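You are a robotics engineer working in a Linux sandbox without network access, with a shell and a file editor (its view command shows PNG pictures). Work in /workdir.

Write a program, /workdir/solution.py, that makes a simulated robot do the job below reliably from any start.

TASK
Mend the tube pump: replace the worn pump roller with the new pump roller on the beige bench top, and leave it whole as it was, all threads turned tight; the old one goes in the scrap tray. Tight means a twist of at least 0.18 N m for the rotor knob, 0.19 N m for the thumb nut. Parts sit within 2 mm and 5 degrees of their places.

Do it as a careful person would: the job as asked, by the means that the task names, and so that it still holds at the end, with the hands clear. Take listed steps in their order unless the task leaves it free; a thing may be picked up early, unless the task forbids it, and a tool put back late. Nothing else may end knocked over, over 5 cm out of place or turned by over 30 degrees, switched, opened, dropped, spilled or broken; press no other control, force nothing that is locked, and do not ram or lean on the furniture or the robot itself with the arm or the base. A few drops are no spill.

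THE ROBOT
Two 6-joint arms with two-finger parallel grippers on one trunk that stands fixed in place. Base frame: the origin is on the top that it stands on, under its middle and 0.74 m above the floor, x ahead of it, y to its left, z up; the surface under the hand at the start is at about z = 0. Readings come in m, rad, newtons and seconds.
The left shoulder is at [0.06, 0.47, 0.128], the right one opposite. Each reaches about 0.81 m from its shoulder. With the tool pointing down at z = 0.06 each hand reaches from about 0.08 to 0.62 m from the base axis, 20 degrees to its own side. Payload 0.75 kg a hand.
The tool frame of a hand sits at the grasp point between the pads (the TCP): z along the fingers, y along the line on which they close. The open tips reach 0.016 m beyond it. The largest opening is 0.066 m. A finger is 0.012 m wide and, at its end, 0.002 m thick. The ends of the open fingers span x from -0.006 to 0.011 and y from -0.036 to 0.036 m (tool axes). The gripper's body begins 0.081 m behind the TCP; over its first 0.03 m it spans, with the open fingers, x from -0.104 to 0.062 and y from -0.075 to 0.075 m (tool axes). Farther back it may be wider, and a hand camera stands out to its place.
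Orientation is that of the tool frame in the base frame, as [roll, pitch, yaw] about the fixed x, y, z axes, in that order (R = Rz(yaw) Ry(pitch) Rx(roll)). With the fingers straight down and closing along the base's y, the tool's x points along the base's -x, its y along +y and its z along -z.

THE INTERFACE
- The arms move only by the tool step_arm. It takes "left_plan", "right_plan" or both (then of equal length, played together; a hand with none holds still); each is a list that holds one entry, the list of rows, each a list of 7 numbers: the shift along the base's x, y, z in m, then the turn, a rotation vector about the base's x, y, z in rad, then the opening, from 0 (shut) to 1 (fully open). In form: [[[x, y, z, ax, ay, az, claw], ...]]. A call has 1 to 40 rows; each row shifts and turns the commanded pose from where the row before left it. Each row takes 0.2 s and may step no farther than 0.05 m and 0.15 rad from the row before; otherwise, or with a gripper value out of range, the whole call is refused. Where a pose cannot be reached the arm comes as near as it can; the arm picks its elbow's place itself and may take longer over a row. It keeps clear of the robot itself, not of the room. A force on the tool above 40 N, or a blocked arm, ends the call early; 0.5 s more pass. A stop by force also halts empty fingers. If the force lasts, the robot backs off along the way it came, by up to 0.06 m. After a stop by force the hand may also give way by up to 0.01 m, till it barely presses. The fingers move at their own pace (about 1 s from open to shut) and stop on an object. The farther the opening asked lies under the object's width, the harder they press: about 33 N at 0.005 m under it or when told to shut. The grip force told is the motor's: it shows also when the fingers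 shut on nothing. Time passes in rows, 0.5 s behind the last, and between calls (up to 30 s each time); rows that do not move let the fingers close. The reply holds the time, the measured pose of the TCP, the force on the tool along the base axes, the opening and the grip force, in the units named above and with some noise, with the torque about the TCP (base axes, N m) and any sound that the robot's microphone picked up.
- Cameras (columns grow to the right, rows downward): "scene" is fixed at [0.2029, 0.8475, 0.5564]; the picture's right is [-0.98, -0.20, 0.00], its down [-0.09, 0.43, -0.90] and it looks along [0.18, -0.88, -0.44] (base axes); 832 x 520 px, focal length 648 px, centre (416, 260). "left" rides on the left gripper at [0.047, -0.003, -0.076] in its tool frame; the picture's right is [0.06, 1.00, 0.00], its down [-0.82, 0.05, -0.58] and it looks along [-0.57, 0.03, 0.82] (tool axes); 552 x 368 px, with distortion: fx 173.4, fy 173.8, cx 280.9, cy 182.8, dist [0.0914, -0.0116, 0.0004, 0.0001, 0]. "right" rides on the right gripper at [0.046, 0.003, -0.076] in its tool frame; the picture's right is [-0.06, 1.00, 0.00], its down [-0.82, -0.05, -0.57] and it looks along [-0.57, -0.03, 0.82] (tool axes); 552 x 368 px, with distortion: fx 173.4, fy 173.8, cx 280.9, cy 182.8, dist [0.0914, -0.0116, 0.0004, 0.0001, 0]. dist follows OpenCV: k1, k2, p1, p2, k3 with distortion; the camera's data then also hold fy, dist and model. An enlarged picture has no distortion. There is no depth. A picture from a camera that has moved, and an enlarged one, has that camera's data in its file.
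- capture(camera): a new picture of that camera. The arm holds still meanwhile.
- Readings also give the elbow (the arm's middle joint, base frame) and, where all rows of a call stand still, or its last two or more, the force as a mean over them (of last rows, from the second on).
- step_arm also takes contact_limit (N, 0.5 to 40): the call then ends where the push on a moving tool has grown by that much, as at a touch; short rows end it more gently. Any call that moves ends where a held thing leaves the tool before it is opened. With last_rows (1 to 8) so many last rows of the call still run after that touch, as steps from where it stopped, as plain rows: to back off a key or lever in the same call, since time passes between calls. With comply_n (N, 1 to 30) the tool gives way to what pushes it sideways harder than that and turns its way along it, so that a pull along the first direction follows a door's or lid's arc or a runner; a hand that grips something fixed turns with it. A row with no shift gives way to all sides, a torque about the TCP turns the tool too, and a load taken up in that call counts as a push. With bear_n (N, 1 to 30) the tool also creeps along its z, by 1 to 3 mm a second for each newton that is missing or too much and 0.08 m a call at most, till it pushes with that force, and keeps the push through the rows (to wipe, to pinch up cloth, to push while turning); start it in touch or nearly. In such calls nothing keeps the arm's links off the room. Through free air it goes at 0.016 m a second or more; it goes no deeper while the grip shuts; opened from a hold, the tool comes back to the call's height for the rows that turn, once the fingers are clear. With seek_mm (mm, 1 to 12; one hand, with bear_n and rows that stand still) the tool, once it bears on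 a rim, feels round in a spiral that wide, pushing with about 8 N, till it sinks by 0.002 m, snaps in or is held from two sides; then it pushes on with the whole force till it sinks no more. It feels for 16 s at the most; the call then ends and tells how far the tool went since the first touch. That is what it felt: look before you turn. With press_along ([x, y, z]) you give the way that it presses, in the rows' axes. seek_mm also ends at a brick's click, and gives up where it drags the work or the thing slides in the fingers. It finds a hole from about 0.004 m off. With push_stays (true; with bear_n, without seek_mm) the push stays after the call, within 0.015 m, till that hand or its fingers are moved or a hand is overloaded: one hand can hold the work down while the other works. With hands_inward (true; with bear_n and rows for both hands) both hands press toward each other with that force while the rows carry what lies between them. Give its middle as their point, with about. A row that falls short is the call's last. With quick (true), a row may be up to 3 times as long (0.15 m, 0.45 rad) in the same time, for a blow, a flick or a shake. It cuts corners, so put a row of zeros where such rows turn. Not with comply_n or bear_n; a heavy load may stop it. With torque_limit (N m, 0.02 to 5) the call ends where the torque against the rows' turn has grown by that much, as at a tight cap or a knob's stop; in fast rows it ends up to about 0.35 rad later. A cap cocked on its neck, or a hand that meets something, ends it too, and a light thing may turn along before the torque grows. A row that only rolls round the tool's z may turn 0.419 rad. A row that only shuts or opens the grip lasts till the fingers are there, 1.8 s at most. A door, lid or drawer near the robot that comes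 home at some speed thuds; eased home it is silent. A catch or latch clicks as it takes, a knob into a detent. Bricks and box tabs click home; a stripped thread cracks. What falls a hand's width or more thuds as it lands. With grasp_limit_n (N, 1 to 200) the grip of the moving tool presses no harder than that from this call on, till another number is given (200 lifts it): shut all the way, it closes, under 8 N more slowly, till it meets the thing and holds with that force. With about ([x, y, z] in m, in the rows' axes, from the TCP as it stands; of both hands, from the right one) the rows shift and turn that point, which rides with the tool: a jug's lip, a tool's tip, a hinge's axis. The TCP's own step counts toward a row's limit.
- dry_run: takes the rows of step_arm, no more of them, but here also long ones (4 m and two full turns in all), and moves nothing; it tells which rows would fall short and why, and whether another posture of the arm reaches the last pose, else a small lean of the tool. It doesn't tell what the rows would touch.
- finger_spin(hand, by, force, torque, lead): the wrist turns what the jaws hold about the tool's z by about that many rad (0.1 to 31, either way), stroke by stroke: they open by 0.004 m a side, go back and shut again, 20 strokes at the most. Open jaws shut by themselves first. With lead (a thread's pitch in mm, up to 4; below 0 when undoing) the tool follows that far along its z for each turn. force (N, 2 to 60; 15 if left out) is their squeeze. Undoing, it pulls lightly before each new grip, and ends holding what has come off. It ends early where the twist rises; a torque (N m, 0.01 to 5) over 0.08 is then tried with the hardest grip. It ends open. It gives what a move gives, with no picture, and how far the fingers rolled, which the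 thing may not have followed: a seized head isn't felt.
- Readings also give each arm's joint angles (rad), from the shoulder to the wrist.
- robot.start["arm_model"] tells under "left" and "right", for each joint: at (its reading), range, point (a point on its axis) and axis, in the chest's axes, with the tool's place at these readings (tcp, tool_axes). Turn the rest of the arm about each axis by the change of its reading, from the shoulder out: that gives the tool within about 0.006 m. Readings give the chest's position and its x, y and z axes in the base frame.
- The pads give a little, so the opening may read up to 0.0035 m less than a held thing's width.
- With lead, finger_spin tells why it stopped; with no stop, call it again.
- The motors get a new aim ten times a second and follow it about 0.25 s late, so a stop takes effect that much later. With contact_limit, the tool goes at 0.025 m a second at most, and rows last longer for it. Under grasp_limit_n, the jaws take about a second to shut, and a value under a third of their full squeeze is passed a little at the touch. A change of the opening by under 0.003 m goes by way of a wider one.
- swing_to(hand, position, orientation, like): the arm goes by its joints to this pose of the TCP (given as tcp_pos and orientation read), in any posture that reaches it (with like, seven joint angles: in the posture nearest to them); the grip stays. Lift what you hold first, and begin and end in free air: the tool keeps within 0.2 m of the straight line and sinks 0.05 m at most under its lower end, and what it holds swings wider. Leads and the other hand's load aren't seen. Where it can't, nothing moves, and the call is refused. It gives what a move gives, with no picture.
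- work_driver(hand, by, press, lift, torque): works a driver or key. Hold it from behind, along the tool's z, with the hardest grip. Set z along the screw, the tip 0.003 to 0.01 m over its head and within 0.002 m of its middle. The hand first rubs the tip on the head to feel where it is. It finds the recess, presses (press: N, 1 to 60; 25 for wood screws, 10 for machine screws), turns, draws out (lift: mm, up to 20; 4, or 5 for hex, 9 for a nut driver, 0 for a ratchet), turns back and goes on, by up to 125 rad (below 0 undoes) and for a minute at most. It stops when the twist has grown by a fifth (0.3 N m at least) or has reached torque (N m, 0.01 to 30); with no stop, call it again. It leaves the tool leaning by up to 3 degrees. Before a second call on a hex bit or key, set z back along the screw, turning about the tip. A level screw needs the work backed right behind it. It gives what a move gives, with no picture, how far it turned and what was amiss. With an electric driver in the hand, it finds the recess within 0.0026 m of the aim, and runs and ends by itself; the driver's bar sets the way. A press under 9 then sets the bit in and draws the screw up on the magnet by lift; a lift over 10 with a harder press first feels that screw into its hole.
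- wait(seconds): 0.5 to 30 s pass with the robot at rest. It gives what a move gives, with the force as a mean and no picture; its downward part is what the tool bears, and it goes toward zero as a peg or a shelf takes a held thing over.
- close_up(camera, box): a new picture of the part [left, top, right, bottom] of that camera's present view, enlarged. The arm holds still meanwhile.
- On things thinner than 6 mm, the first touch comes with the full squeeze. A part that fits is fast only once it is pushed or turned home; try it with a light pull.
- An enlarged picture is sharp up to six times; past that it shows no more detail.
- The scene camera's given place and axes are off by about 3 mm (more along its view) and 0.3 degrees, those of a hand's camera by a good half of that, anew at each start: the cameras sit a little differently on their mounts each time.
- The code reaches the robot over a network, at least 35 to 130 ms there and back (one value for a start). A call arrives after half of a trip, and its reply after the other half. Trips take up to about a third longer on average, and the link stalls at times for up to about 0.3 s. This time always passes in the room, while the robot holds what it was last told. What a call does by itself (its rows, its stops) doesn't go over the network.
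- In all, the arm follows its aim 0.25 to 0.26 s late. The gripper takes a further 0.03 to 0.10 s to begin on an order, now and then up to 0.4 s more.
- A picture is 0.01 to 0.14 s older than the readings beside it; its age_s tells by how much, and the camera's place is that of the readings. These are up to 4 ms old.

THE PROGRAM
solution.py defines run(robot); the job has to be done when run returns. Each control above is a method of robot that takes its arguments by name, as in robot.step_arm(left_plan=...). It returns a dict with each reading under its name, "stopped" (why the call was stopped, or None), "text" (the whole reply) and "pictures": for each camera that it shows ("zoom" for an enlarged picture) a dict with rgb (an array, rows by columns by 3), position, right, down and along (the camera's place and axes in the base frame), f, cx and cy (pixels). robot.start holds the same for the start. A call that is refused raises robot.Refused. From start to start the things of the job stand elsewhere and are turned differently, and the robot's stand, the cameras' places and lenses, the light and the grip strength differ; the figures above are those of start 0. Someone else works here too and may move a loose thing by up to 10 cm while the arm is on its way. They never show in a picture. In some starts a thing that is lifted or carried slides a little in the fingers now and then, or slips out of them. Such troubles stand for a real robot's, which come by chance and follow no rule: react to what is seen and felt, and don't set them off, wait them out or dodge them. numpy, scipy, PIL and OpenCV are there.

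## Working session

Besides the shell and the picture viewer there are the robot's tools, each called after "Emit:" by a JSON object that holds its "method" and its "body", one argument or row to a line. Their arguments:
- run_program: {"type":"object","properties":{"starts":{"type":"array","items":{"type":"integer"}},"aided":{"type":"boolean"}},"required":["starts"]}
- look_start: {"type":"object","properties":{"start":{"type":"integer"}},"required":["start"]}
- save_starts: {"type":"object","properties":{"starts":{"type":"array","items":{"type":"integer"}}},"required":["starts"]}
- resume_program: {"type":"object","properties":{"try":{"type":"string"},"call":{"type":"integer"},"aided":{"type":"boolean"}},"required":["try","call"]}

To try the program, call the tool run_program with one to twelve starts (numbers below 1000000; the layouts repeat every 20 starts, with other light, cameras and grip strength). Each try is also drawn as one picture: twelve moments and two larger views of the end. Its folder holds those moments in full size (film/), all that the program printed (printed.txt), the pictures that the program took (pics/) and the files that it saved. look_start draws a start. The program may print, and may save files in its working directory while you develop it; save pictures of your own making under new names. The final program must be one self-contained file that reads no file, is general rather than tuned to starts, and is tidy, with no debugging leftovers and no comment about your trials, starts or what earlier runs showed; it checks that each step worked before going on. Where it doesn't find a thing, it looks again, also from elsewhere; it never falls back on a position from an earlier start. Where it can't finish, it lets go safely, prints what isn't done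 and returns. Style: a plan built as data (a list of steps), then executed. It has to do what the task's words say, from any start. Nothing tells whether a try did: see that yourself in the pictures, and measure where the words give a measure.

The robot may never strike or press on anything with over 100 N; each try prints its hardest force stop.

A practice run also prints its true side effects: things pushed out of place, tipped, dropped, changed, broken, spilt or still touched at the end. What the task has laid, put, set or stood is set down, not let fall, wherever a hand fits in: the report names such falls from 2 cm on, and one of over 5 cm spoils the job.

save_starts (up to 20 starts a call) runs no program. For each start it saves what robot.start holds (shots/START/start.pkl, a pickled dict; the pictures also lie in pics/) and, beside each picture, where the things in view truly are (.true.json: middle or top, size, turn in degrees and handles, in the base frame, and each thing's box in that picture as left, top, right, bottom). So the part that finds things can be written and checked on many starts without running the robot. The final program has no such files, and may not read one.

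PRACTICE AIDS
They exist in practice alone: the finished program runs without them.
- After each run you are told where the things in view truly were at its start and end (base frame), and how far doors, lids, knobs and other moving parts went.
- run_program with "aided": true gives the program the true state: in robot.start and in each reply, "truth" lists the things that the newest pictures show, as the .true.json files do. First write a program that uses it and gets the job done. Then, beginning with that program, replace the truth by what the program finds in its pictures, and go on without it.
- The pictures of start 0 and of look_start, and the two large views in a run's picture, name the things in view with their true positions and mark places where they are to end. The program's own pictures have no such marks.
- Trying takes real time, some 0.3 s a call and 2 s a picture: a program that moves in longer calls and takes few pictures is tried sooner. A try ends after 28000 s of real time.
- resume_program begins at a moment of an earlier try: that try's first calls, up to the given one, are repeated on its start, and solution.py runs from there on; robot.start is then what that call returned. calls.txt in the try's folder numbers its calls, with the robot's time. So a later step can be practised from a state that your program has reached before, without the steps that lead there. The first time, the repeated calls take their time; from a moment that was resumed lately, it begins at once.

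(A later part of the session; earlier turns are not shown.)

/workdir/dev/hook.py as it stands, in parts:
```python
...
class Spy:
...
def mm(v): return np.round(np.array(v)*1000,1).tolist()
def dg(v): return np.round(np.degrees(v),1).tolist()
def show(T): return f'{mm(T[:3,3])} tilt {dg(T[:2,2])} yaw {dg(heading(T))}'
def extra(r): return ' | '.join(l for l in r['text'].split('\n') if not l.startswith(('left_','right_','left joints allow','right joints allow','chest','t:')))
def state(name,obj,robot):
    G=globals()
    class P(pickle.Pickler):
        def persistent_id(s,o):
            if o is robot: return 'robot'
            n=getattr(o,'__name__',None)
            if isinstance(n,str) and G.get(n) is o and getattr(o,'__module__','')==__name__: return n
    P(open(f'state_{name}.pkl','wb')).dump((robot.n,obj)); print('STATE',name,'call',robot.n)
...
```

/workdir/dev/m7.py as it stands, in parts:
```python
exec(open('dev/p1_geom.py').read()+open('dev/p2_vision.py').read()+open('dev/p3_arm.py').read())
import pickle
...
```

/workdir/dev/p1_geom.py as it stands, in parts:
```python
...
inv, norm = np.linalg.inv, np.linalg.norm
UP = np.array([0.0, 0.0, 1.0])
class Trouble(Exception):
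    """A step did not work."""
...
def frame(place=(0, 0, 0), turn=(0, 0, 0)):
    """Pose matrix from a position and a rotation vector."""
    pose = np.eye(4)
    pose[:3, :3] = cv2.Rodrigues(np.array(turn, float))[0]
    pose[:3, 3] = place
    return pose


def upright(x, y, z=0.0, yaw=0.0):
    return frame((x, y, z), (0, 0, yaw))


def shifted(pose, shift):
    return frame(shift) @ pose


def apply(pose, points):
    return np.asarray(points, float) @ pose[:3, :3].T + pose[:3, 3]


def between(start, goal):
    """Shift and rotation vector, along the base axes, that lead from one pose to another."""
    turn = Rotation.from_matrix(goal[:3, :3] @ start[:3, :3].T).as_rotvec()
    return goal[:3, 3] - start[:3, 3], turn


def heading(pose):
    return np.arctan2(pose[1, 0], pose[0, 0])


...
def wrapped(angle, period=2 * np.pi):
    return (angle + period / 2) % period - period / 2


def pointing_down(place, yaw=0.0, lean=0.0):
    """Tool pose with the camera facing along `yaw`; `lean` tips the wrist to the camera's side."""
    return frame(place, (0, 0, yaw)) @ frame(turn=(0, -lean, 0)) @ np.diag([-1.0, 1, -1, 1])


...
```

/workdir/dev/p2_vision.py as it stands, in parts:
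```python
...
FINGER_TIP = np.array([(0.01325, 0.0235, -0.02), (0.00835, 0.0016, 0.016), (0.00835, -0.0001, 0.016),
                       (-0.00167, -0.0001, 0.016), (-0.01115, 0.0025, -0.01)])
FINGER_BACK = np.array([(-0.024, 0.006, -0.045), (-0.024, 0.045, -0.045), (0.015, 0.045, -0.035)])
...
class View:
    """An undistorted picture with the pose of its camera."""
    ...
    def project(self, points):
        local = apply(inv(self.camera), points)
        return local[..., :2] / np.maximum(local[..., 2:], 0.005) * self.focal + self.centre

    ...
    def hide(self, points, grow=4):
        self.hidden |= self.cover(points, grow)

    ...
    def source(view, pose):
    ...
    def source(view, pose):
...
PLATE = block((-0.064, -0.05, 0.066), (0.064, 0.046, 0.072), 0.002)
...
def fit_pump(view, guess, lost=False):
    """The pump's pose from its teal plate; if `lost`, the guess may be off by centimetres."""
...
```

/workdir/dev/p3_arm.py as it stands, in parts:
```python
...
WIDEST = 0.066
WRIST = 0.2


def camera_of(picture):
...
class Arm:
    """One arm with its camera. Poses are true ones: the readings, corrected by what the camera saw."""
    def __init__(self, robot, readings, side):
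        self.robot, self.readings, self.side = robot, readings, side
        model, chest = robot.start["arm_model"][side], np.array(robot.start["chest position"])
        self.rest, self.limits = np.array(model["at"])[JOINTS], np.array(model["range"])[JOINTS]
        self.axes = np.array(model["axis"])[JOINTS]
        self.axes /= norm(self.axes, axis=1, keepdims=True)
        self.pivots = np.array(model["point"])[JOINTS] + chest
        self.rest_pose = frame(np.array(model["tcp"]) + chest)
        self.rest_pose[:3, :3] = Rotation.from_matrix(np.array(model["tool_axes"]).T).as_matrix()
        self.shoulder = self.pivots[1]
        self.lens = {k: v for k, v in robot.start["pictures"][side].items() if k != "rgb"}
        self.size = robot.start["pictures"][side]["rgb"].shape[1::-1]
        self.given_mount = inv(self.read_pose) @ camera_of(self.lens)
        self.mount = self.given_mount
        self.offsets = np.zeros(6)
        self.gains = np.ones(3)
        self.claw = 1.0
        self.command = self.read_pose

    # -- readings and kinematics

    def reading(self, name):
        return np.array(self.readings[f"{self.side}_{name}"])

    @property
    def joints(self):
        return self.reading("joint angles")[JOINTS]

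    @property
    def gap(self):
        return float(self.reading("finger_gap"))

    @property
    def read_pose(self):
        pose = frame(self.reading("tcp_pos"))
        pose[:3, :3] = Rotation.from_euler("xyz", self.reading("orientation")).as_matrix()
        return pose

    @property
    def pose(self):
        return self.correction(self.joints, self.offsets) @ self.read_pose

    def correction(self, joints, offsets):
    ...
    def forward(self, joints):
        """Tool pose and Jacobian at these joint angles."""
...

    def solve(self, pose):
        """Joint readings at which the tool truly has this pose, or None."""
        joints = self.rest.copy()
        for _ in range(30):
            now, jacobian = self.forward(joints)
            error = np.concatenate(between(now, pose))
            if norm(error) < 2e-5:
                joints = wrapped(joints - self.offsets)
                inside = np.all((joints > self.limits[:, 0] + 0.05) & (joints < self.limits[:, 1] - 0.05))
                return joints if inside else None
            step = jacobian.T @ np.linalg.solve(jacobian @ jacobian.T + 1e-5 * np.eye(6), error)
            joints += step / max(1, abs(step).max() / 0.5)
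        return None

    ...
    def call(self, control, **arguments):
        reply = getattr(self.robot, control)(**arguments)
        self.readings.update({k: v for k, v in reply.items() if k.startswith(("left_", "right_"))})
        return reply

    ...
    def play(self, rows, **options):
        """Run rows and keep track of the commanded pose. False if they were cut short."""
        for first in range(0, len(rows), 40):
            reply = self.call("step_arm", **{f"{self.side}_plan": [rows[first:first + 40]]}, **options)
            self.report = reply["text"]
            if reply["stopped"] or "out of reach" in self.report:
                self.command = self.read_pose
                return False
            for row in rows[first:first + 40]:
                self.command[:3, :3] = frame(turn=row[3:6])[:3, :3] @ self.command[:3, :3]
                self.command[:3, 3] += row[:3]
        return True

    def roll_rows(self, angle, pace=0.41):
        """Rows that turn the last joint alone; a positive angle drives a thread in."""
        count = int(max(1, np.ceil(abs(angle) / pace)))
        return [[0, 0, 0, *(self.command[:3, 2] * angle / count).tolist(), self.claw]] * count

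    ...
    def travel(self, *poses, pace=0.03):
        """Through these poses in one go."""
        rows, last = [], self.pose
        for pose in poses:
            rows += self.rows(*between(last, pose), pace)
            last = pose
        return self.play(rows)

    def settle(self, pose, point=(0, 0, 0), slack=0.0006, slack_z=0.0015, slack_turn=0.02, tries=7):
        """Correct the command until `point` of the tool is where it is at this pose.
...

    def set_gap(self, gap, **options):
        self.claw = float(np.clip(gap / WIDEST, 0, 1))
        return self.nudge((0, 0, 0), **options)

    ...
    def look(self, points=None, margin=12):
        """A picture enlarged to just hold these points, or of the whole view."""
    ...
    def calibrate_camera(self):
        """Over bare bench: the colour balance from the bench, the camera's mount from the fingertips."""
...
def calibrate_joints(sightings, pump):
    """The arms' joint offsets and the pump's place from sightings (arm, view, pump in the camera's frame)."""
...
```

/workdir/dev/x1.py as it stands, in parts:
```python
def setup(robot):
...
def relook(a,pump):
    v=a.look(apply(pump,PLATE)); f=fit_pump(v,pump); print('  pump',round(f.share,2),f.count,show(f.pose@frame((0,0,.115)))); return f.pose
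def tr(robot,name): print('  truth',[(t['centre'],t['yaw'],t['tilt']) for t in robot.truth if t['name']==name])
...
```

```bash
cd /workdir; cat > tmp/c1.py <<'E'
import pickle,numpy as np
from scipy.spatial.transform import Rotation as R
np.set_printoptions(suppress=True,precision=4,linewidth=200)
for s in range(0,20,3):
    st=pickle.load(open(f'shots/{s}/start.pkl','rb')); print(s,st['left_tcp_pos'],st['left_orientation'],st['right_tcp_pos'],st['right_orientation'])
log=pickle.load(open('runs/009_start13/log.pkl','rb'))
print(log[0][3]['text'])
C=np.diag([-1.,1,-1]); st=pickle.load(open('shots/13/start.pkl','rb')); P=np.array(st['left_tcp_pos'])
for n,name,k,r in log:
    if name=='step_arm' and 'left_plan' in k:
        for row in k['left_plan'][0]:
            C=R.from_rotvec(row[3:6]).as_matrix()@C; P=P+row[:3]
        M=R.from_euler('xyz',r['left_orientation']).as_matrix()
        if n<48: print(n,'base',np.degrees(R.from_matrix(M@C.T).as_rotvec()).round(2),'dp',((np.array(r['left_tcp_pos'])-P)*1000).round(1),'q5',r['left_joint angles'][6])
E
python3 tmp/c1.py
```

```text
0 [0.2663, 0.1116, 0.2904] [3.128, -0.007, 3.137] [0.2744, -0.089, 0.2901] [-3.129, -0.007, -3.138]
3 [0.3013, 0.1849, 0.2906] [3.131, -0.011, 3.138] [0.2792, -0.0743, 0.2897] [-3.128, -0.009, -3.138]
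6 [0.3115, 0.1672, 0.2904] [3.131, -0.01, 3.137] [0.2586, -0.1281, 0.324] [-3.13, -0.007, -3.138]
9 [0.2804, 0.2161, 0.3211] [3.13, -0.009, 3.138] [0.279, -0.0759, 0.2897] [-3.128, -0.009, -3.136]
12 [0.3095, 0.1708, 0.2903] [3.129, -0.011, 3.138] [0.284, -0.0532, 0.2898] [-3.128, -0.007, -3.138]
15 [0.2758, 0.085, 0.2897] [3.128, -0.007, 3.136] [0.2674, -0.1087, 0.2904] [-3.13, -0.007, -3.136]
18 [0.2887, 0.2047, 0.2907] [3.129, -0.01, 3.14] [0.2833, -0.056, 0.2893] [-3.128, -0.009, -3.136]
t: 2.7
left_tcp_pos: [0.2815, 0.2146, 0.3112]
left_orientation: [3.129, -0.009, 3.14]
left_ft_force: [0.6, 0.0, -0.2]
left_torque: [0.02, 0.03, -0.01]
left_finger_gap: 0.0661
left_grasp_force: 0.1
left_joint angles: [0.857, -0.024, 0.0, 1.319, -0.002, 1.861, 0.853]
left_elbow: [0.0944, 0.4319, 0.4292]
right_tcp_pos: [0.1692, -0.2998, 0.2568]
right_orientation: [3.131, 0.009, -3.138]
right_ft_force: [0.1, 1.2, 1.1]
right_torque: [0.04, -0.07, 0.0]
right_finger_gap: 0.0658
right_grasp_force: 0.2
right_joint angles: [1.002, -0.522, 0.0, 1.963, 0.0, 1.686, 0.997]
right_elbow: [0.0056, -0.5504, 0.418]
right joints allow a turn about the tool's z of: [1.92, -4.014]
chest position: [0.0, 0.0, 0.128]
chest axes: [[1.0, 0.0, 0.0], [0.0, 1.0, 0.0], [0.0, 0.0, 1.0]]
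3 base [ 0.63  0.4  -0.  ] dp [0.8 1.2 4.7] q5 0.991
10 base [0.79 0.63 0.09] dp [-1.8  1.7 -1.3] q5 1.014
12 base [ 1.18  0.49 -0.5 ] dp [-2.9  3.2 -0.5] q5 1.396
14 base [ 0.27 -0.12  0.09] dp [ 1.8 -1.3  3.7] q5 0.991
15 base [ 0.29 -0.01 -0.03] dp [-0.2  3.1  7.3] q5 1.014
16 base [ 0.66  0.32 -0.37] dp [-1.9  2.7  2.2] q5 2.508
17 base [0.43 0.32 0.23] dp [-1.3  2.6  0.8] q5 -0.648
18 base [ 0.67  0.43 -0.54] dp [-1.6  2.9  0. ] q5 2.503
19 base [1.04 0.52 0.65] dp [-1.8  0.8  0.2] q5 1.016
20 base [ 0.59  0.43 -0.49] dp [-5.8  3.  -4. ] q5 0.997
21 base [ 0.7   0.66 -0.38] dp [-5.7  1.9 -3.3] q5 1.012
23 base [ 0.42  0.46 -0.04] dp [-3.3  1.3  2.6] q5 1.012
24 base [0.89 0.53 0.65] dp [-2.1  3.2 -1.4] q5 -2.838
25 base [1.97 0.83 0.35] dp [ 0.8  3.8 -8.2] q5 -2.843
26 base [ 2.    1.08 -0.11] dp [ 0.8  3.1 -9.9] q5 -2.843
27 base [ 1.42  0.6  -0.21] dp [ 0.3  4.4 -9. ] q5 2.857
28 base [1.12 0.63 0.46] dp [-1.1  4.5 -2. ] q5 -2.84
29 base [0.81 0.63 0.06] dp [-3.   5.  -1.3] q5 -2.845
30 base [ 1.06  0.86 -0.33] dp [-3.2  5.6 -1.4] q5 -2.845
31 base [ 1.56  0.91 -0.88] dp [-4.   7.2 -2.6] q5 2.85
32 base [1.24 0.73 0.6 ] dp [-1.4  4.1 -2. ] q5 -2.827
34 base [1.2  0.25 0.19] dp [-0.1  3.6 -3.3] q5 -2.833
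35 base [ 1.39  0.34 -0.22] dp [-0.5  4.3 -4.2] q5 -2.833
36 base [ 1.24  0.71 -0.33] dp [-1.6  3.8 -3.6] q5 -2.827
37 base [1.26 0.7  0.09] dp [-1.6  3.3 -3.3] q5 -2.819
38 base [ 1.09  0.27 -0.18] dp [-1.2  4.3 -3.2] q5 2.88
39 base [1.19 0.67 0.6 ] dp [-1.9  2.8 -2. ] q5 -2.838
40 base [0.84 0.79 0.03] dp [-2.2  1.6 -2. ] q5 -2.847
41 base [ 0.62  0.66 -0.25] dp [-1.8  1.2 -2.2] q5 -2.841
42 base [ 0.68  0.19 -0.51] dp [-2.   2.2 -2.1] q5 2.861
43 base [1.   0.81 0.56] dp [-1.8  2.7 -1.6] q5 -2.841
44 base [1.29 0.57 0.15] dp [-1.   3.9 -1.7] q5 -2.848
45 base [ 1.25  0.71 -0.26] dp [-1.2  4.1 -1.6] q5 -2.848
46 base [ 1.02  0.38 -0.31] dp [-0.6  5.4 -2.1] q5 2.85
47 base [1.05 0.94 0.82] dp [-0.8  4.  -0.6] q5 -2.833
```

```bash
cd /workdir; python3 - <<'E'
s=open('dev/p3_arm.py').read()
s=s.replace("        self.command = self.read_pose\n\n    # -- readings","        self.command = pointing_down(self.read_pose[:3, 3] + UP * 0.01)\n\n    # -- readings")
s=s.replace("""            if reply["stopped"] or "out of reach" in self.report:
                self.command = self.read_pose
                return False
""","""            if reply["stopped"] or "out of reach" in self.report:
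                return False
""")
open('dev/p3_arm.py','w').write(s)
E
cat > dev/x2.py <<'E'
def go(robot,t0):
    L,R,pump=setup(robot); a=L
    def rep(tag): print(tag,'read-cmd',mm(a.read_pose[:3,3]-a.command[:3,3]),dg(between(a.command,a.read_pose)[1]),a.joints)
    rep('tracked')
    for ang in(2.5,-5,2.5): a.play(a.roll_rows(ang*.7)); rep('roll')
    T=pointing_down((.17,.28,.25),.1,.1)
    r=a.call('swing_to',hand='left',position=T[:3,3].tolist(),orientation=Rotation.from_matrix(T[:3,:3]).as_euler('xyz').tolist()); print(extra(r),r['t']); a.command=T.copy(); rep('swung')
    for ang in(2.5,-5,2.5): a.play(a.roll_rows(ang*.7)); rep('roll')
    goal=pointing_down((.37,0,.14)); sh,tu=between(a.command,goal)
    r=robot.dry_run(left_plan=[[[*sh.tolist(),*tu.tolist(),1]]+[[0,0,.003,0,0,0,1]]*8]); print(r['text'][-900:])
    r=a.call('capture',camera='left'); print(r.keys())
    G=pump@pointing_down((-.05,0,.149),np.pi/2)
    a.travel(shifted(G,(0,0,.05))); pump=relook(a,pump); G=pump@pointing_down((-.05,0,.149),np.pi/2)
    a.travel(G,pace=.015); print(a.settle(G)); a.set_gap(0,grasp_limit_n=200); st(a,pump)
    state('t',(L,R,pump),robot)
    q0=a.joints[5]
    def tw(): print('  q',round(q0-a.joints[5],3),'tz',round(float(a.reading('torque')@a.read_pose[:3,2]),3),a.reading('ft_force'),a.reading('grasp_force'))
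    def pics(): a.look(apply(pump,PLATE)); tr(robot,'thumb nut'); tr(robot,'pump drive')
    for i in range(10): a.play(a.roll_rows(-.03)); tw()
    a.play(a.roll_rows(-1.2)); tw(); pics()
    a.set_gap(0,grasp_limit_n=10)
    a.play(a.roll_rows(2,.2),torque_limit=.08); tw(); pics()
    a.set_gap(.035); a.settle(pump@pointing_down((-.05,0,.149),heading(inv(pump)@a.pose@np.diag([-1,1,-1,1])))); a.set_gap(0,grasp_limit_n=200); tw()
    a.command=a.command@frame(turn=(0,0,between(np.eye(4),inv(a.command)@a.read_pose)[1][2]))
    for i in range(24):
        a.play(a.roll_rows(.03)); tw()
        if i%6==5: pics()
E
cat dev/p1_geom.py dev/p2_vision.py dev/p3_arm.py dev/hook.py dev/x1.py dev/x2.py > solution.py
```

```text
(no output)
```

Emit:
{"method": "run_program", "body": {
  "starts": [13],
  "aided": true
}}

```text
start 13: the program crashed; ended at 0 s after 0 calls; force stops 0; side effects: none; picture: runs/011_start13/film.png
truly, at the start (base frame, m): pump roller middle [0.282, 0.227, 0.011], turned 60.0 degrees; pump roller middle [0.329, 0.066, 0.087], turned -90.0 degrees; rotor disc middle [0.32, 0.05, 0.105], turned -90.0 degrees; pump guard middle [0.32, 0.05, 0.124], turned -90.0 degrees; rotor knob middle [0.32, 0.05, 0.122], turned -90.0 degrees; thumb nut middle [0.32, 0.1, 0.134], turned -90.0 degrees; thumb nut middle [0.32, 0.0, 0.134], turned -90.0 degrees; worn pump roller middle [0.302, 0.05, 0.087], turned -90.0 degrees; pump scrap top [0.25, -0.159, 0.004], turned -90.0 degrees; pump drive middle [0.32, 0.05, 0.06], turned -90.0 degrees; scrap tray middle [0.25, -0.159, 0.014], turned -90.0 degrees; leaflet middle [0.551, 0.106, 0.133], turned -88.0 degrees
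truly, at the end (base frame, m): pump roller middle [0.282, 0.227, 0.011], turned 60.0 degrees; pump roller middle [0.329, 0.066, 0.087], turned -90.0 degrees; rotor disc middle [0.32, 0.05, 0.105], turned -90.0 degrees; pump guard middle [0.32, 0.05, 0.124], turned -90.0 degrees; rotor knob middle [0.32, 0.05, 0.122], turned -90.0 degrees; thumb nut middle [0.32, 0.1, 0.134], turned -90.0 degrees; thumb nut middle [0.32, 0.0, 0.134], turned -90.0 degrees; worn pump roller middle [0.302, 0.05, 0.087], turned -90.0 degrees; pump scrap top [0.25, -0.159, 0.004], turned -90.0 degrees; pump drive middle [0.32, 0.05, 0.06], turned -90.0 degrees; scrap tray middle [0.25, -0.159, 0.014], turned -90.0 degrees; leaflet middle [0.551, 0.106, 0.133], turned -88.0 degrees
Traceback (most recent call last):
KeyError: 'run'
```

```bash
cd /workdir; cat >> dev/x1.py <<'E'
def run(robot):
    robot=Spy(robot); t0=time.time()
    try: go(robot,t0)
    finally: pickle.dump(robot.log,open('log.pkl','wb'))
E
cat dev/p1_geom.py dev/p2_vision.py dev/p3_arm.py dev/hook.py dev/x1.py dev/x2.py > solution.py
```

```text
(no output)
```

Emit:
{"method": "run_program", "body": {
  "starts": [13],
  "aided": true
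}}

```text
start 13: the program ran to its end; ended at 79 s after 83 calls; force stops 1, the hardest at 40 N; side effects: pump nut is still touched; picture: runs/012_start13/film.png
truly, at the start (base frame, m): pump roller middle [0.282, 0.227, 0.011], turned 60.0 degrees; pump roller middle [0.329, 0.066, 0.087], turned -90.0 degrees; rotor disc middle [0.32, 0.05, 0.105], turned -90.0 degrees; pump guard middle [0.32, 0.05, 0.124], turned -90.0 degrees; rotor knob middle [0.32, 0.05, 0.122], turned -90.0 degrees; thumb nut middle [0.32, 0.1, 0.134], turned -90.0 degrees; thumb nut middle [0.32, 0.0, 0.134], turned -90.0 degrees; worn pump roller middle [0.302, 0.05, 0.087], turned -90.0 degrees; pump scrap top [0.25, -0.159, 0.004], turned -90.0 degrees; pump drive middle [0.32, 0.05, 0.06], turned -90.0 degrees; scrap tray middle [0.25, -0.159, 0.014], turned -90.0 degrees; leaflet middle [0.551, 0.106, 0.133], turned -88.0 degrees
truly, at the end (base frame, m): pump roller middle [0.282, 0.227, 0.011], turned 60.0 degrees; pump roller middle [0.329, 0.066, 0.087], turned -90.0 degrees; rotor disc middle [0.32, 0.05, 0.105], turned -90.0 degrees; pump guard middle [0.32, 0.05, 0.124], turned -90.0 degrees; rotor knob middle [0.32, 0.05, 0.122], turned -90.0 degrees; thumb nut middle [0.32, 0.1, 0.134], turned -125.0 degrees; thumb nut middle [0.32, 0.0, 0.134], turned -90.0 degrees; worn pump roller middle [0.302, 0.05, 0.087], turned -90.0 degrees; pump scrap top [0.25, -0.159, 0.004], turned -90.0 degrees; pump drive middle [0.32, 0.05, 0.06], turned -90.0 degrees; leaflet middle [0.551, 0.106, 0.133], turned -88.0 degrees; pinion middle [0.28, -0.41, 0.011], turned -88.0 degrees; scrap tray middle [0.25, -0.159, 0.014], turned -90.0 degrees; clamp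 finger middle [0.4, -0.45, 0.018], turned -96.0 degrees
 [-3.7  3.9  0.4] 32.8
   ! 58 None stops so far: 1, the hardest at 40 N
  q 0.089 tz -0.101 [-2.3  2.   2.1] 32.7
   ! 59 None stops so far: 1, the hardest at 40 N
  q 0.127 tz -0.158 [-1.   1.   0.2] 32.8
   ! 60 None stops so far: 1, the hardest at 40 N
  q 0.157 tz -0.153 [-0.9 -0.3  3. ] 33.4
   ! 61 None stops so far: 1, the hardest at 40 N
  q 0.185 tz -0.128 [-1.5  1.3 -0.1] 32.5
  truth [([0.32, 0.1, 0.134], -99.0, 0), ([0.32, 0.0, 0.134], -90.0, 0)]
  truth [([0.32, 0.05, 0.06], -90.0, 0)]
   ! 63 None stops so far: 1, the hardest at 40 N
  q 0.216 tz -0.172 [-0.2 -0.3  0.7] 32.8
   ! 64 None stops so far: 1, the hardest at 40 N
  q 0.243 tz -0.137 [-1.4  1.   0.6] 33.0
   ! 65 None stops so far: 1, the hardest at 40 N
  q 0.272 tz -0.243 [-1.1  1.1  3.5] 32.8
   ! 66 None stops so far: 1, the hardest at 40 N
  q 0.302 tz -0.218 [-1.3  1.3  0.6] 33.4
   ! 67 None stops so far: 1, the hardest at 40 N
  q 0.335 tz -0.223 [ 0.4 -0.2 -0.4] 33.0
   ! 68 None stops so far: 1, the hardest at 40 N
  q 0.361 tz -0.247 [-1.  -0.4 -0.3] 33.0
  truth [([0.32, 0.1, 0.134], -108.0, 0), ([0.32, 0.0, 0.134], -90.0, 0)]
  truth [([0.32, 0.05, 0.06], -90.0, 0)]
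   ! 70 None stops so far: 1, the hardest at 40 N
  q 0.389 tz -0.246 [-1.   1.3  0.8] 33.0
   ! 71 None stops so far: 1, the hardest at 40 N
  q 0.419 tz -0.267 [-0.4  0.8 -0.2] 32.8
   ! 72 None stops so far: 1, the hardest at 40 N
  q 0.45 tz -0.273 [-1.9  1.7  0.7] 33.0
   ! 73 None stops so far: 1, the hardest at 40 N
  q 0.476 tz -0.311 [-2.1  2.2 -0.1] 33.0
   ! 74 None stops so far: 1, the hardest at 40 N
  q 0.504 tz -0.37 [-3.   2.8 -0.4] 33.1
   ! 75 None stops so far: 1, the hardest at 40 N
  q 0.539 tz -0.359 [-1.6  2.  -0.1] 32.4
  truth [([0.32, 0.1, 0.134], -117.0, 0), ([0.32, 0.0, 0.134], -90.0, 0)]
  truth [([0.32, 0.05, 0.06], -90.0, 0)]
   ! 77 None stops so far: 1, the hardest at 40 N
  q 0.56 tz -0.388 [-2.2  3.3 -0.5] 32.7
   ! 78 None stops so far: 1, the hardest at 40 N
  q 0.588 tz -0.394 [-1.7  2.2  0.4] 32.6
   ! 79 None stops so far: 1, the hardest at 40 N
  q 0.625 tz -0.381 [ 0.5 -0.7  0.5] 32.6
   ! 80 None stops so far: 1, the hardest at 40 N
  q 0.649 tz -0.445 [0.4 0.1 0.5] 33.1
   ! 81 None stops so far: 1, the hardest at 40 N
  q 0.677 tz -0.473 [-1.8  0.5  0.8] 33.0
   ! 82 None stops so far: 1, the hardest at 40 N
  q 0.707 tz -0.452 [-0.2 -0.2 -0.1] 33.2
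  truth [([0.32, 0.1, 0.134], -125.0, 0), ([0.32, 0.0, 0.134], -90.0, 0)]
  truth [([0.32, 0.05, 0.06], -90.0, 0)]
```

```bash
cd /workdir; cat runs/012_start13/printed.txt | head -50
```

```text
True [0.1, 2.1, 0.4] [0.7983 0.7946 0.7513]
True [-1.2, 0.6, 0.1] [0.95   0.9319 0.8655]
right 0.802013422818792 239 [313.3, 59.5, -0.2] tilt [-0.2, -0.8] yaw -86.5
right 0.6752767527675276 183 [313.9, 58.5, -0.3] tilt [-0.2, -0.8] yaw -86.5
left 0.7867132867132867 225 [320.8, 43.8, 2.2] tilt [0.2, 1.3] yaw -86.9
left 0.7366412213740458 193 [320.3, 43.4, 2.2] tilt [0.2, 1.3] yaw -86.9
[317.9, 50.0, 0.0] tilt [0.0, 0.0] yaw -88.5 [0.4, 0.0, 0.1, -0.9, 0.8, -1.1] [-0.4, -0.1, -0.1, -0.2, 1.0, 1.5]
tracked read-cmd [1.7, -2.2, -6.0] [0.3, 0.2, 0.0] [ 0.977 -0.503  1.955  0.01   1.676  0.99 ]
roll read-cmd [-0.3, -0.4, -6.3] [0.2, 0.4, 0.5] [ 0.976 -0.51   1.96   0.014  1.677 -0.754]
roll read-cmd [-0.7, -0.3, -6.5] [0.5, 0.1, -0.2] [ 0.983 -0.51   1.962  0.007  1.679  2.742]
roll read-cmd [-0.4, -0.3, -6.7] [0.4, 0.2, 0.2] [ 0.979 -0.511  1.962  0.01   1.677  0.997]
 26.3
swung read-cmd [-0.7, 0.8, -0.5] [0.2, 0.4, -0.2] [ 1.127 -0.483  1.963 -0.087  1.634  1.215]
roll read-cmd [-0.9, -0.2, -1.0] [0.2, 0.3, 0.5] [ 1.133 -0.48   1.963 -0.093  1.63  -0.517]
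roll read-cmd [-0.3, -0.2, -1.7] [0.4, 0.3, -0.1] [ 1.131 -0.478  1.965 -0.093  1.63   2.972]
roll read-cmd [-0.6, 0.0, -2.2] [0.3, 0.4, 0.2] [ 1.133 -0.478  1.967 -0.091  1.63   1.229]
left hand would fall short: row 7, 8, 9 (row 7: the arm is stretched; short by 0.004 m and 0.0 rad; no clear posture reaches the last pose from here; it does with the tool turned by [-0.192, -0.192, 0.0] rad about the base axes)
dict_keys(['stopped', 'text', 'taken', 'truth', 'pictures', 'wall'])
  pump 0.69 257 [317.4, 48.9, 115.0] tilt [0.1, 0.1] yaw -88.5
   ! 31 stopped in row 1 (left hand): the force on the tool passed its limit at 40 N (the readings are from after the stop); the commanded pose is now the measured one stops so far: 1, the hardest at 40 N | stopped in row 1 (left hand): the force on the tool passed its limit at 40 N (the readings are from after the stop); the commanded pose is now the measured one
   ! 32 None stops so far: 1, the hardest at 40 N
   ! 33 None stops so far: 1, the hardest at 40 N
False
   ! 34 None stops so far: 1, the hardest at 40 N
  at [-50.5, 0.9, 149.8] tilt [-0.5, -0.3] yaw 91.1 gap 0.0228 32.7 F [-1.3  0.8 11. ] [0.05 0.11 0.03]
STATE t call 34
   ! 35 None stops so far: 1, the hardest at 40 N
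  q -0.017 tz 0.08 [-1.3  2.5  7.5] 33.0
   ! 36 None stops so far: 1, the hardest at 40 N
  q -0.049 tz 0.061 [-1.2  2.8  6.5] 32.8
   ! 37 None stops so far: 1, the hardest at 40 N
  q -0.08 tz 0.077 [-1.8  3.9 11.5] 33.6
   ! 38 None stops so far: 1, the hardest at 40 N
  q -0.112 tz 0.056 [-2.7  4.3 12.1] 32.9
   ! 39 None stops so far: 1, the hardest at 40 N
  q -0.141 tz 0.028 [-1.8  3.2 12. ] 33.2
   ! 40 None stops so far: 1, the hardest at 40 N
  q -0.176 tz 0.066 [-2.9  2.9  6.5] 33.3
   ! 41 None stops so far: 1, the hardest at 40 N
  q -0.206 tz 0.048 [-1.7  2.6 10.5] 33.3
   ! 42 None stops so far: 1, the hardest at 40 N
  q -0.236 tz 0.059 [-2.4  2.3  9.9] 33.8
   ! 43 None stops so far: 1, the hardest at 40 N
  q -0.274 tz 0.053 [-2.4  2.8  6.8] 33.3
   ! 44 None stops so far: 1, the hardest at 40 N
  q -0.304 tz 0.028 [-1.2  3.8  6.8] 33.3
   ! 45 None stops so far: 1, the hardest at 40 N
  q -1.524 tz 0.022 [-2.7  3.6  7.3] 32.8
  truth [([0.32, 0.1, 0.134], -6.0, 0), ([0.32, 0.0, 0.134], -90.0, 0)]
  truth [([0.32, 0.05, 0.06], -90.0, 0)]
```

```bash
cd /workdir; sed -n 50,68p runs/012_start13/printed.txt | grep -v '!'; python3 - <<'E'
import pickle,numpy as np
log=pickle.load(open('runs/012_start13/log.pkl','rb'))
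for n,name,k,r in log[26:34]:
    p=k.get('left_plan')
    print(n,name,len(p[0]) if p else '',np.round(np.sum(p[0],0),4) if p else '',r.get('t'),r.get('left_tcp_pos'),r.get('left_ft_force'),r.get('left_joint angles'))
E
ls runs/012_start13/pics runs/012_start13/film
```

```text
  truth [([0.32, 0.05, 0.06], -90.0, 0)]
  q 0.026 tz 0.041 [ 0.2  0.1 -2.2] 10.5
  truth [([0.32, 0.1, 0.134], -90.0, 0), ([0.32, 0.0, 0.134], -90.0, 0)]
  truth [([0.32, 0.05, 0.06], -90.0, 0)]
  q 0.019 tz -0.001 [-3.1  3.5  2.6] 32.9
  q 0.033 tz -0.13 [-3.3  4.3  0.3] 32.7
  q 0.068 tz -0.1 [-3.7  3.9  0.4] 32.8
  q 0.089 tz -0.101 [-2.3  2.   2.1] 32.7
27 step_arm 1 [ 0.      0.     -0.0074  0.      0.      0.0066  1.    ] 36.5 [0.3184, 0.0963, 0.1567] [-3.5, 5.0, 16.6] [0.955, 0.309, 0.0, 1.395, 0.024, 1.395, 0.998]
28 step_arm 1 [-3.00e-04  1.00e-04 -6.80e-03  2.66e-02  9.20e-03  7.90e-03  1.00e+00] 37.2 [0.3184, 0.0964, 0.1568] [-4.4, 7.4, 19.7] [0.955, 0.312, 0.0, 1.389, 0.024, 1.4, 0.997]
29 step_arm 1 [-3.00e-04 -1.00e-04 -6.90e-03  2.37e-02  8.10e-03  8.90e-03  1.00e+00] 38.0 [0.3183, 0.096, 0.157] [-5.7, 10.2, 24.2] [0.96, 0.316, 0.0, 1.381, 0.016, 1.41, 1.004]
30 step_arm 1 [-2.0e-04  4.0e-04 -7.1e-03  1.8e-03  1.0e-03  7.8e-03  1.0e+00] 38.7 [0.3182, 0.0956, 0.1572] [-8.4, 11.9, 37.0] [0.96, 0.316, 0.0, 1.381, 0.014, 1.408, 1.005]
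31 step_arm 1 [-1.0e-04  7.0e-04 -7.3e-03  3.7e-03  5.0e-04  7.8e-03  1.0e+00] 39.4 [0.3185, 0.0965, 0.1575] [-1.2, 3.1, 2.3] [0.96, 0.316, 0.0, 1.381, 0.016, 1.41, 1.0]
32 step_arm 1 [-4.00e-04 -1.00e-04 -7.60e-03 -7.00e-04  2.10e-03  1.18e-02  1.00e+00] 40.2 [0.3186, 0.0961, 0.1572] [-1.0, 2.9, 10.1] [0.96, 0.312, 0.0, 1.388, 0.016, 1.4, 1.0]
33 step_arm 1 [-5.00e-04  3.00e-04 -7.30e-03  1.93e-02  1.70e-02  1.00e-02  1.00e+00] 40.9 [0.3185, 0.0962, 0.1571] [-2.1, 4.9, 14.1] [0.958, 0.311, 0.0, 1.389, 0.017, 1.398, 1.002]
34 step_arm 1 [0. 0. 0. 0. 0. 0. 0.] 42.3 [0.319, 0.0969, 0.1507] [-1.3, 0.8, 11.0] [0.956, 0.325, 0.0, 1.393, 0.017, 1.398, 1.028]
runs/012_start13/film:
00_0s.png
01_8s.png
02_21s.png
03_26s.png
04_32s.png
05_37s.png
06_48s.png
07_55s.png
08_60s.png
09_66s.png
10_77s.png
11_79s.png

runs/012_start13/pics:
000_left.json
000_left.png
000_right.json
000_right.png
000_scene.json
000_scene.png
002_zoom.json
002_zoom.png
004_zoom.json
004_zoom.png
007_zoom.json
007_zoom.png
009_zoom.json
009_zoom.png
013_zoom.json
013_zoom.png
015_zoom.json
015_zoom.png
028_left.json
028_left.png
030_zoom.json
030_zoom.png
054_zoom.json
054_zoom.png
058_zoom.json
058_zoom.png
072_zoom.json
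072_zoom.png
080_zoom.json
080_zoom.png
088_zoom.json
088_zoom.png
096_zoom.json
096_zoom.png
```

View /workdir/runs/012_start13/film.png

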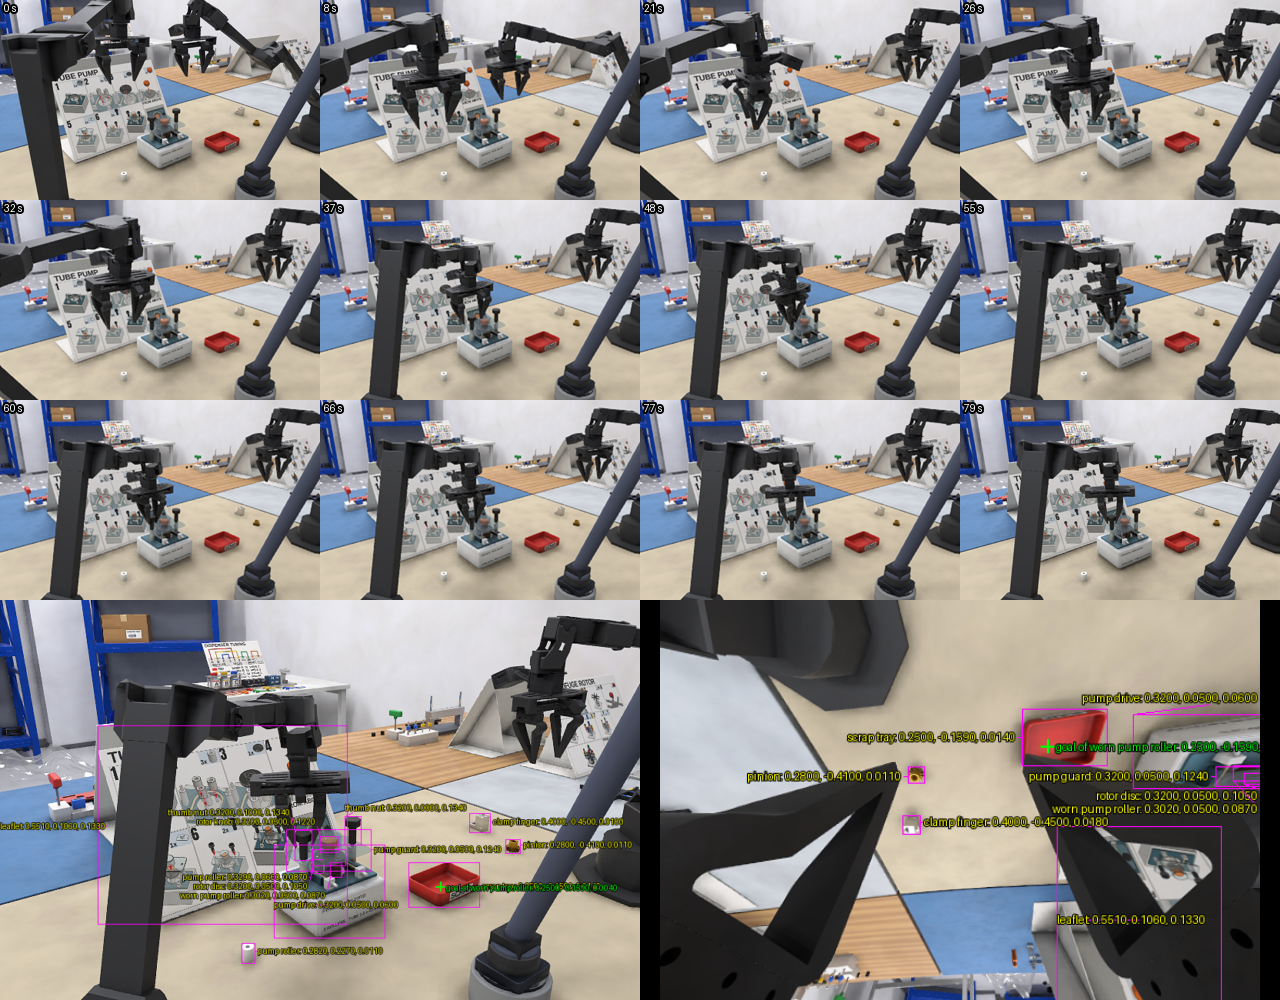

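```bash
cd /workdir
python3 - <<'E'
import pickle,numpy as np
log=pickle.load(open('/workdir/runs/012_start13/log.pkl','rb'))
for n,name,k,r in log:
    if 'torque_limit' in k: print(r['stopped'], r['text'][-300:])
import glob
for f in glob.glob('/workdir/runs/*/log.pkl'):
    try: L=pickle.load(open(f,'rb'))
    except Exception as e: continue
    seen=set()
    for e in L:
        r=e[-1] if isinstance(e[-1],dict) else {}
        t=r.get('text','')
        for l in t.split('\n'):
            if ('reach' in l or 'left the' in l) and l[:40] not in seen: seen.add(l[:40]); print(f[14:25],r.get('stopped'),'||',l[:330])
st=pickle.load(open('/workdir/shots/0/start.pkl','rb')); print(st['arm_model']['left']['range'])
E
```

```text
stopped in row 9 (left hand): the torque grew by the amount asked; the commanded pose is now the measured one ints allow a turn about the tool's z of: [4.014, -1.92]
chest position: [0.0, 0.0, 0.128]
chest axes: [[1.0, 0.0, 0.0], [0.0, 1.0, 0.0], [0.0, 0.0, 1.0]]
stops so far: 1, the hardest at 40 N
stopped in row 9 (left hand): the torque grew by the amount asked; the commanded pose is now the measured one
012_start13 None || left hand would fall short: row 7, 8, 9 (row 7: the arm is stretched; short by 0.004 m and 0.0 rad; no clear posture reaches the last pose from here; it does with the tool turned by [-0.192, -0.192, 0.0] rad about the base axes)
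007_start13 None || right hand out of reach, approached as far as the arm can: row 1 (row 1: the arm is stretched; short by 0.016 m and 0.0 rad)
[[-3.05433, 3.05433], [-1.81514, 1.22173], [0.0, 0.0], [0.03491, 3.10669], [-3.05433, 3.05433], [-1.8326, 2.19911], [-3.05433, 3.05433]]
```

```bash
cd /workdir; python3 - <<'E'
s=open('dev/p3_arm.py').read()
a=s.index('    def solve(self, pose):'); b=s.index('    def set_gap(')
new='''    def solve(self, pose, near=None):
        """Joint readings at which the tool truly has this pose, or None."""
        joints = self.rest.copy() if near is None else near + self.offsets
        for _ in range(40 if self.stretch(pose) < REACH + 0.004 else 0):
            now, jacobian = self.forward(joints)
            error = np.concatenate(between(now, pose))
            if norm(error) < 2e-5:
                joints = wrapped(joints - self.offsets)
                inside = np.all((joints > self.limits[:, 0] + 0.08) & (joints < self.limits[:, 1] - 0.08))
                return joints if inside else None
            step = jacobian.T @ np.linalg.solve(jacobian @ jacobian.T + 1e-5 * np.eye(6), error)
            joints += step / max(1, abs(step).max() / 0.5)
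        return None

    def stretch(self, pose):
        return norm(apply(pose, (0, 0, -WRIST)) - self.shoulder)

    def within_reach(self, pose):
        """The pose, leant toward the shoulder as far as the arm's length asks for."""
        pose = pose.copy()
        for _ in range(150):
            if self.stretch(pose) < REACH:
                break
            hinge = np.cross(self.shoulder - pose[:3, 3], pose[:3, 2])
            pose[:3, :3] = frame(turn=0.005 * hinge / norm(hinge))[:3, :3] @ pose[:3, :3]
        return pose

    # -- moving

    def call(self, control, **arguments):
        reply = getattr(self.robot, control)(**arguments)
        self.readings.update({k: v for k, v in reply.items() if k.startswith(("left_", "right_"))})
        return reply

    def rows(self, shift, turn=(0, 0, 0), pace=0.045):
        count = int(max(1, np.ceil(norm(shift) / pace), np.ceil(norm(turn) / 0.145)))
        return [[*(np.r_[shift, turn] / count).tolist(), self.claw]] * count

    def play(self, rows, **options):
        """Run rows and keep track of the commanded roll axis. False if they were cut short."""
        for first in range(0, len(rows), 40):
            reply = self.call("step_arm", **{f"{self.side}_plan": [rows[first:first + 40]]}, **options)
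            if reply["stopped"] or "out of reach" in reply["text"]:
                if "on the row's line" not in reply["text"]:
                    self.roll_axis = self.read_pose[:3, 2]
                return False
            for row in rows[first:first + 40]:
                self.roll_axis = frame(turn=row[3:6])[:3, :3] @ self.roll_axis
        return True

    def roll(self, angle, pace=0.41, rise=0.0, **options):
        """Turn the last joint alone; a positive angle drives a thread in."""
        count = int(max(1, np.ceil(abs(angle) / pace)))
        return self.play([[0, 0, rise / count, *(self.roll_axis * angle / count).tolist(), self.claw]] * count, **options)

    def nudge(self, shift, turn=(0, 0, 0), pace=0.02, **options):
        return self.play(self.rows(shift, turn, pace), **options)

    def travel(self, *goals, pace=0.03):
        """Along straight lines through these poses, rolling the way that the wrist allows."""
        route = [self.joints]
        for goal in goals:
            start, end = route[-1], self.solve(self.within_reach(goal))
            if end is None:
                raise Trouble(f"the {self.side} arm cannot reach {goal[:3, 3].round(3)}")
            origin = self.forward(start + self.offsets)[0]
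            shift, turn = between(origin, goal)
            count = int(max(norm(shift) / pace, norm(turn) / 0.135, abs(end - start)[5] / 0.2)) + 1
            for share in np.arange(1, count + 1) / count:
                guess = start + share * (end - start)
                pose = self.forward(guess + self.offsets)[0]
                pose[:3, 3] = origin[:3, 3] + share * shift
                joints = self.solve(self.within_reach(pose), guess)
                route.append(guess if joints is None else joints)
        poses = [self.forward(joints)[0] for joints in route]
        return self.play([row for pair in zip(poses, poses[1:]) for row in self.rows(*between(*pair))])

    def correction_step(self, pose, point):
        """Shift and turn that bring `point` of the tool to where it is at this pose.

        The last two millimetres sideways are made by tipping the wrist, whose steps are finer than the arm's.
        """
        now = self.pose
        miss, turn = apply(pose, point) - apply(now, point), between(now, pose)[1]
        if norm(turn[:2]) > 0.02 or norm(miss[:2]) > 0.002:
            return between(now, pose)
        lever = apply(now, point) - apply(now, (0, 0, -WRIST))
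        tip = np.cross(lever, miss * (1, 1, 0)) / (lever @ lever) * (norm(miss[:2]) > 0.00025)
        return UP * (miss - np.cross(tip, lever))[2] + np.cross(tip, now[:3, 2] * WRIST), tip + UP * turn[2]

    def settle(self, pose, point=(0, 0, 0), slack=0.0006, slack_z=0.0015, slack_yaw=0.05, tries=6):
        """Correct the command until `point` of the tool is where it is at this pose, unless something is in the way."""
        owed = np.zeros(3)
        for attempt in range(tries + 1):
            now = self.pose
            miss, turn = apply(pose, point) - apply(now, point), between(now, pose)[1]
            if norm(miss[:2]) < slack and abs(miss[2]) < slack_z and norm(turn[:2]) < 0.025 and abs(turn[2]) < slack_yaw:
                return True
            if norm(owed) > 0.006 and norm(self.force) > 10:
                self.nudge(-owed)
                return False
            if attempt < tries:
                shift, turn = self.correction_step(pose, point)
                self.nudge(shift, turn)
                owed += shift - between(now, self.pose)[0]
        return norm(miss) < 3 * max(slack, slack_z)

'''
s=s[:a]+new+s[b:]
s=s.replace("        self.command = pointing_down(self.read_pose[:3, 3] + UP * 0.01)\n","        self.roll_axis = -UP\n")
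s=s.replace("WRIST = 0.2\n","WRIST = 0.2\nREACH = 0.598\n")
s=s.replace('''    @property
    def read_pose(self):''','''    @property
    def force(self):
        return self.reading("ft_force")

    @property
    def twist(self):
        """The torque with which the hand drives a thread in."""
        return -float(self.reading("torque") @ self.read_pose[:3, 2])

    @property
    def read_pose(self):''')
open('dev/p3_arm.py','w').write(s)
E
cat >> dev/hook.py <<'E'
VIEWS=[]; FITS=[]
_look=Arm.look
def _spy_look(self,*a,**k):
    v=_look(self,*a,**k); v.index=len(VIEWS); v.side=self.side; v.gap=self.gap
    VIEWS.append(dict(side=self.side,camera=v.camera,tool=v.tool,read_pose=v.read_pose,joints=v.joints,gap=self.gap,gains=self.gains.copy(),f=v.focal,centre=v.centre,n=self.robot.n,truth=self.robot.truth,mount=self.mount,offsets=self.offsets.copy()))
    return v
Arm.look=_spy_look
def overlay(v,source,pose,colour,im=None):
    if im is None: im=cv2.resize(np.clip(v.rgb,0,255).astype(np.uint8),None,fx=2,fy=2,interpolation=cv2.INTER_CUBIC)
    for pts,n,r in source(v,pose):
        for p in (v.project(pts) if len(pts) else []): cv2.circle(im,(int(p[0]*2+1),int(p[1]*2+1)),1,colour,-1)
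    return im
def load_views(run):
    import glob
    out=[]
    for d,f in zip(pickle.load(open(run+'/views.pkl','rb')),sorted(glob.glob(run+'/pics/*_zoom.png'),key=lambda f:int(os.path.basename(f).split('_')[0]))):
        v=View(dict(rgb=cv2.imread(f)[...,::-1],f=d['f'],cx=d['centre'][0]+.5,cy=d['centre'][1]+.5),d['camera'],d['gains'])
        for k in d:
            if k not in('centre',): setattr(v,k,d[k])
        for side in (-1,1): v.hide(apply(v.tool,(np.vstack([FINGER_TIP,FINGER_BACK])+(0,d['gap']/2,0))*(1,side,1)))
        v.file=f; out.append(v)
    return out
def montage(ims,path,cols=3,scale=1):
    ims=[cv2.resize(np.clip(i,0,255).astype(np.uint8),None,fx=scale,fy=scale,interpolation=cv2.INTER_AREA) for i in ims]
    ims+= [ims[0]*0]*(-len(ims)%cols); cv2.imwrite(path,np.vstack([np.hstack(ims[i:i+cols]) for i in range(0,len(ims),cols)])[...,::-1])
E
python3 - <<'E'
s=open('/workdir/dev/hook.py').read()
s=s.replace("'chest','t:')","'chest','t:','stops so far')")
open('/workdir/dev/hook.py','w').write(s)
s=open('/workdir/dev/x1.py').read()
s=s.replace("finally: pickle.dump(robot.log,open('log.pkl','wb'))","finally: pickle.dump(robot.log,open('log.pkl','wb')); pickle.dump(VIEWS,open('views.pkl','wb'))")
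open('/workdir/dev/x1.py','w').write(s)
E
cat > dev/x2.py <<'E'
def go(robot,t0):
    rd=dict(robot.start); L,R=Arm(robot,rd,'left'),Arm(robot,rd,'right')
    t=[t for t in robot.start['truth'] if t['name']=='pump drive'][0]; pump=upright(*t['centre'][:2],0,np.radians(t['yaw']))
    S=[]
    for a,sg in((R,-1),(L,1)):
        a.home=pointing_down((.15,sg*.35,.30)); a.travel(a.home); ok=a.calibrate_camera()
        if not ok: print('no cal')
    for a,sg in((R,-1),(L,1)):
        for x,y in((.13,.17),(.27,.17),(.40,.2)):
            a.travel(pointing_down((x,sg*y,.30))); a.look()
        for p,yaw in(((-sg*.07,-.04,.22),0),((-sg*.06,-.03,.2),sg*.4)):
            a.travel(pointing_down(apply(pump,p),heading(pump)+np.pi/2+yaw))
            v=a.look(apply(pump,PLATE),25); f=fit_pump(v,pump,True); S.append((a,v,inv(v.camera)@f.pose))
        a.travel(a.home)
    pump=calibrate_joints(S,pump); print(show(pump))
    state('s',(L,R,pump),robot)
E
cat dev/p1_geom.py dev/p2_vision.py dev/p3_arm.py dev/hook.py dev/x1.py dev/x2.py > solution.py
```

```text
(no output)
```

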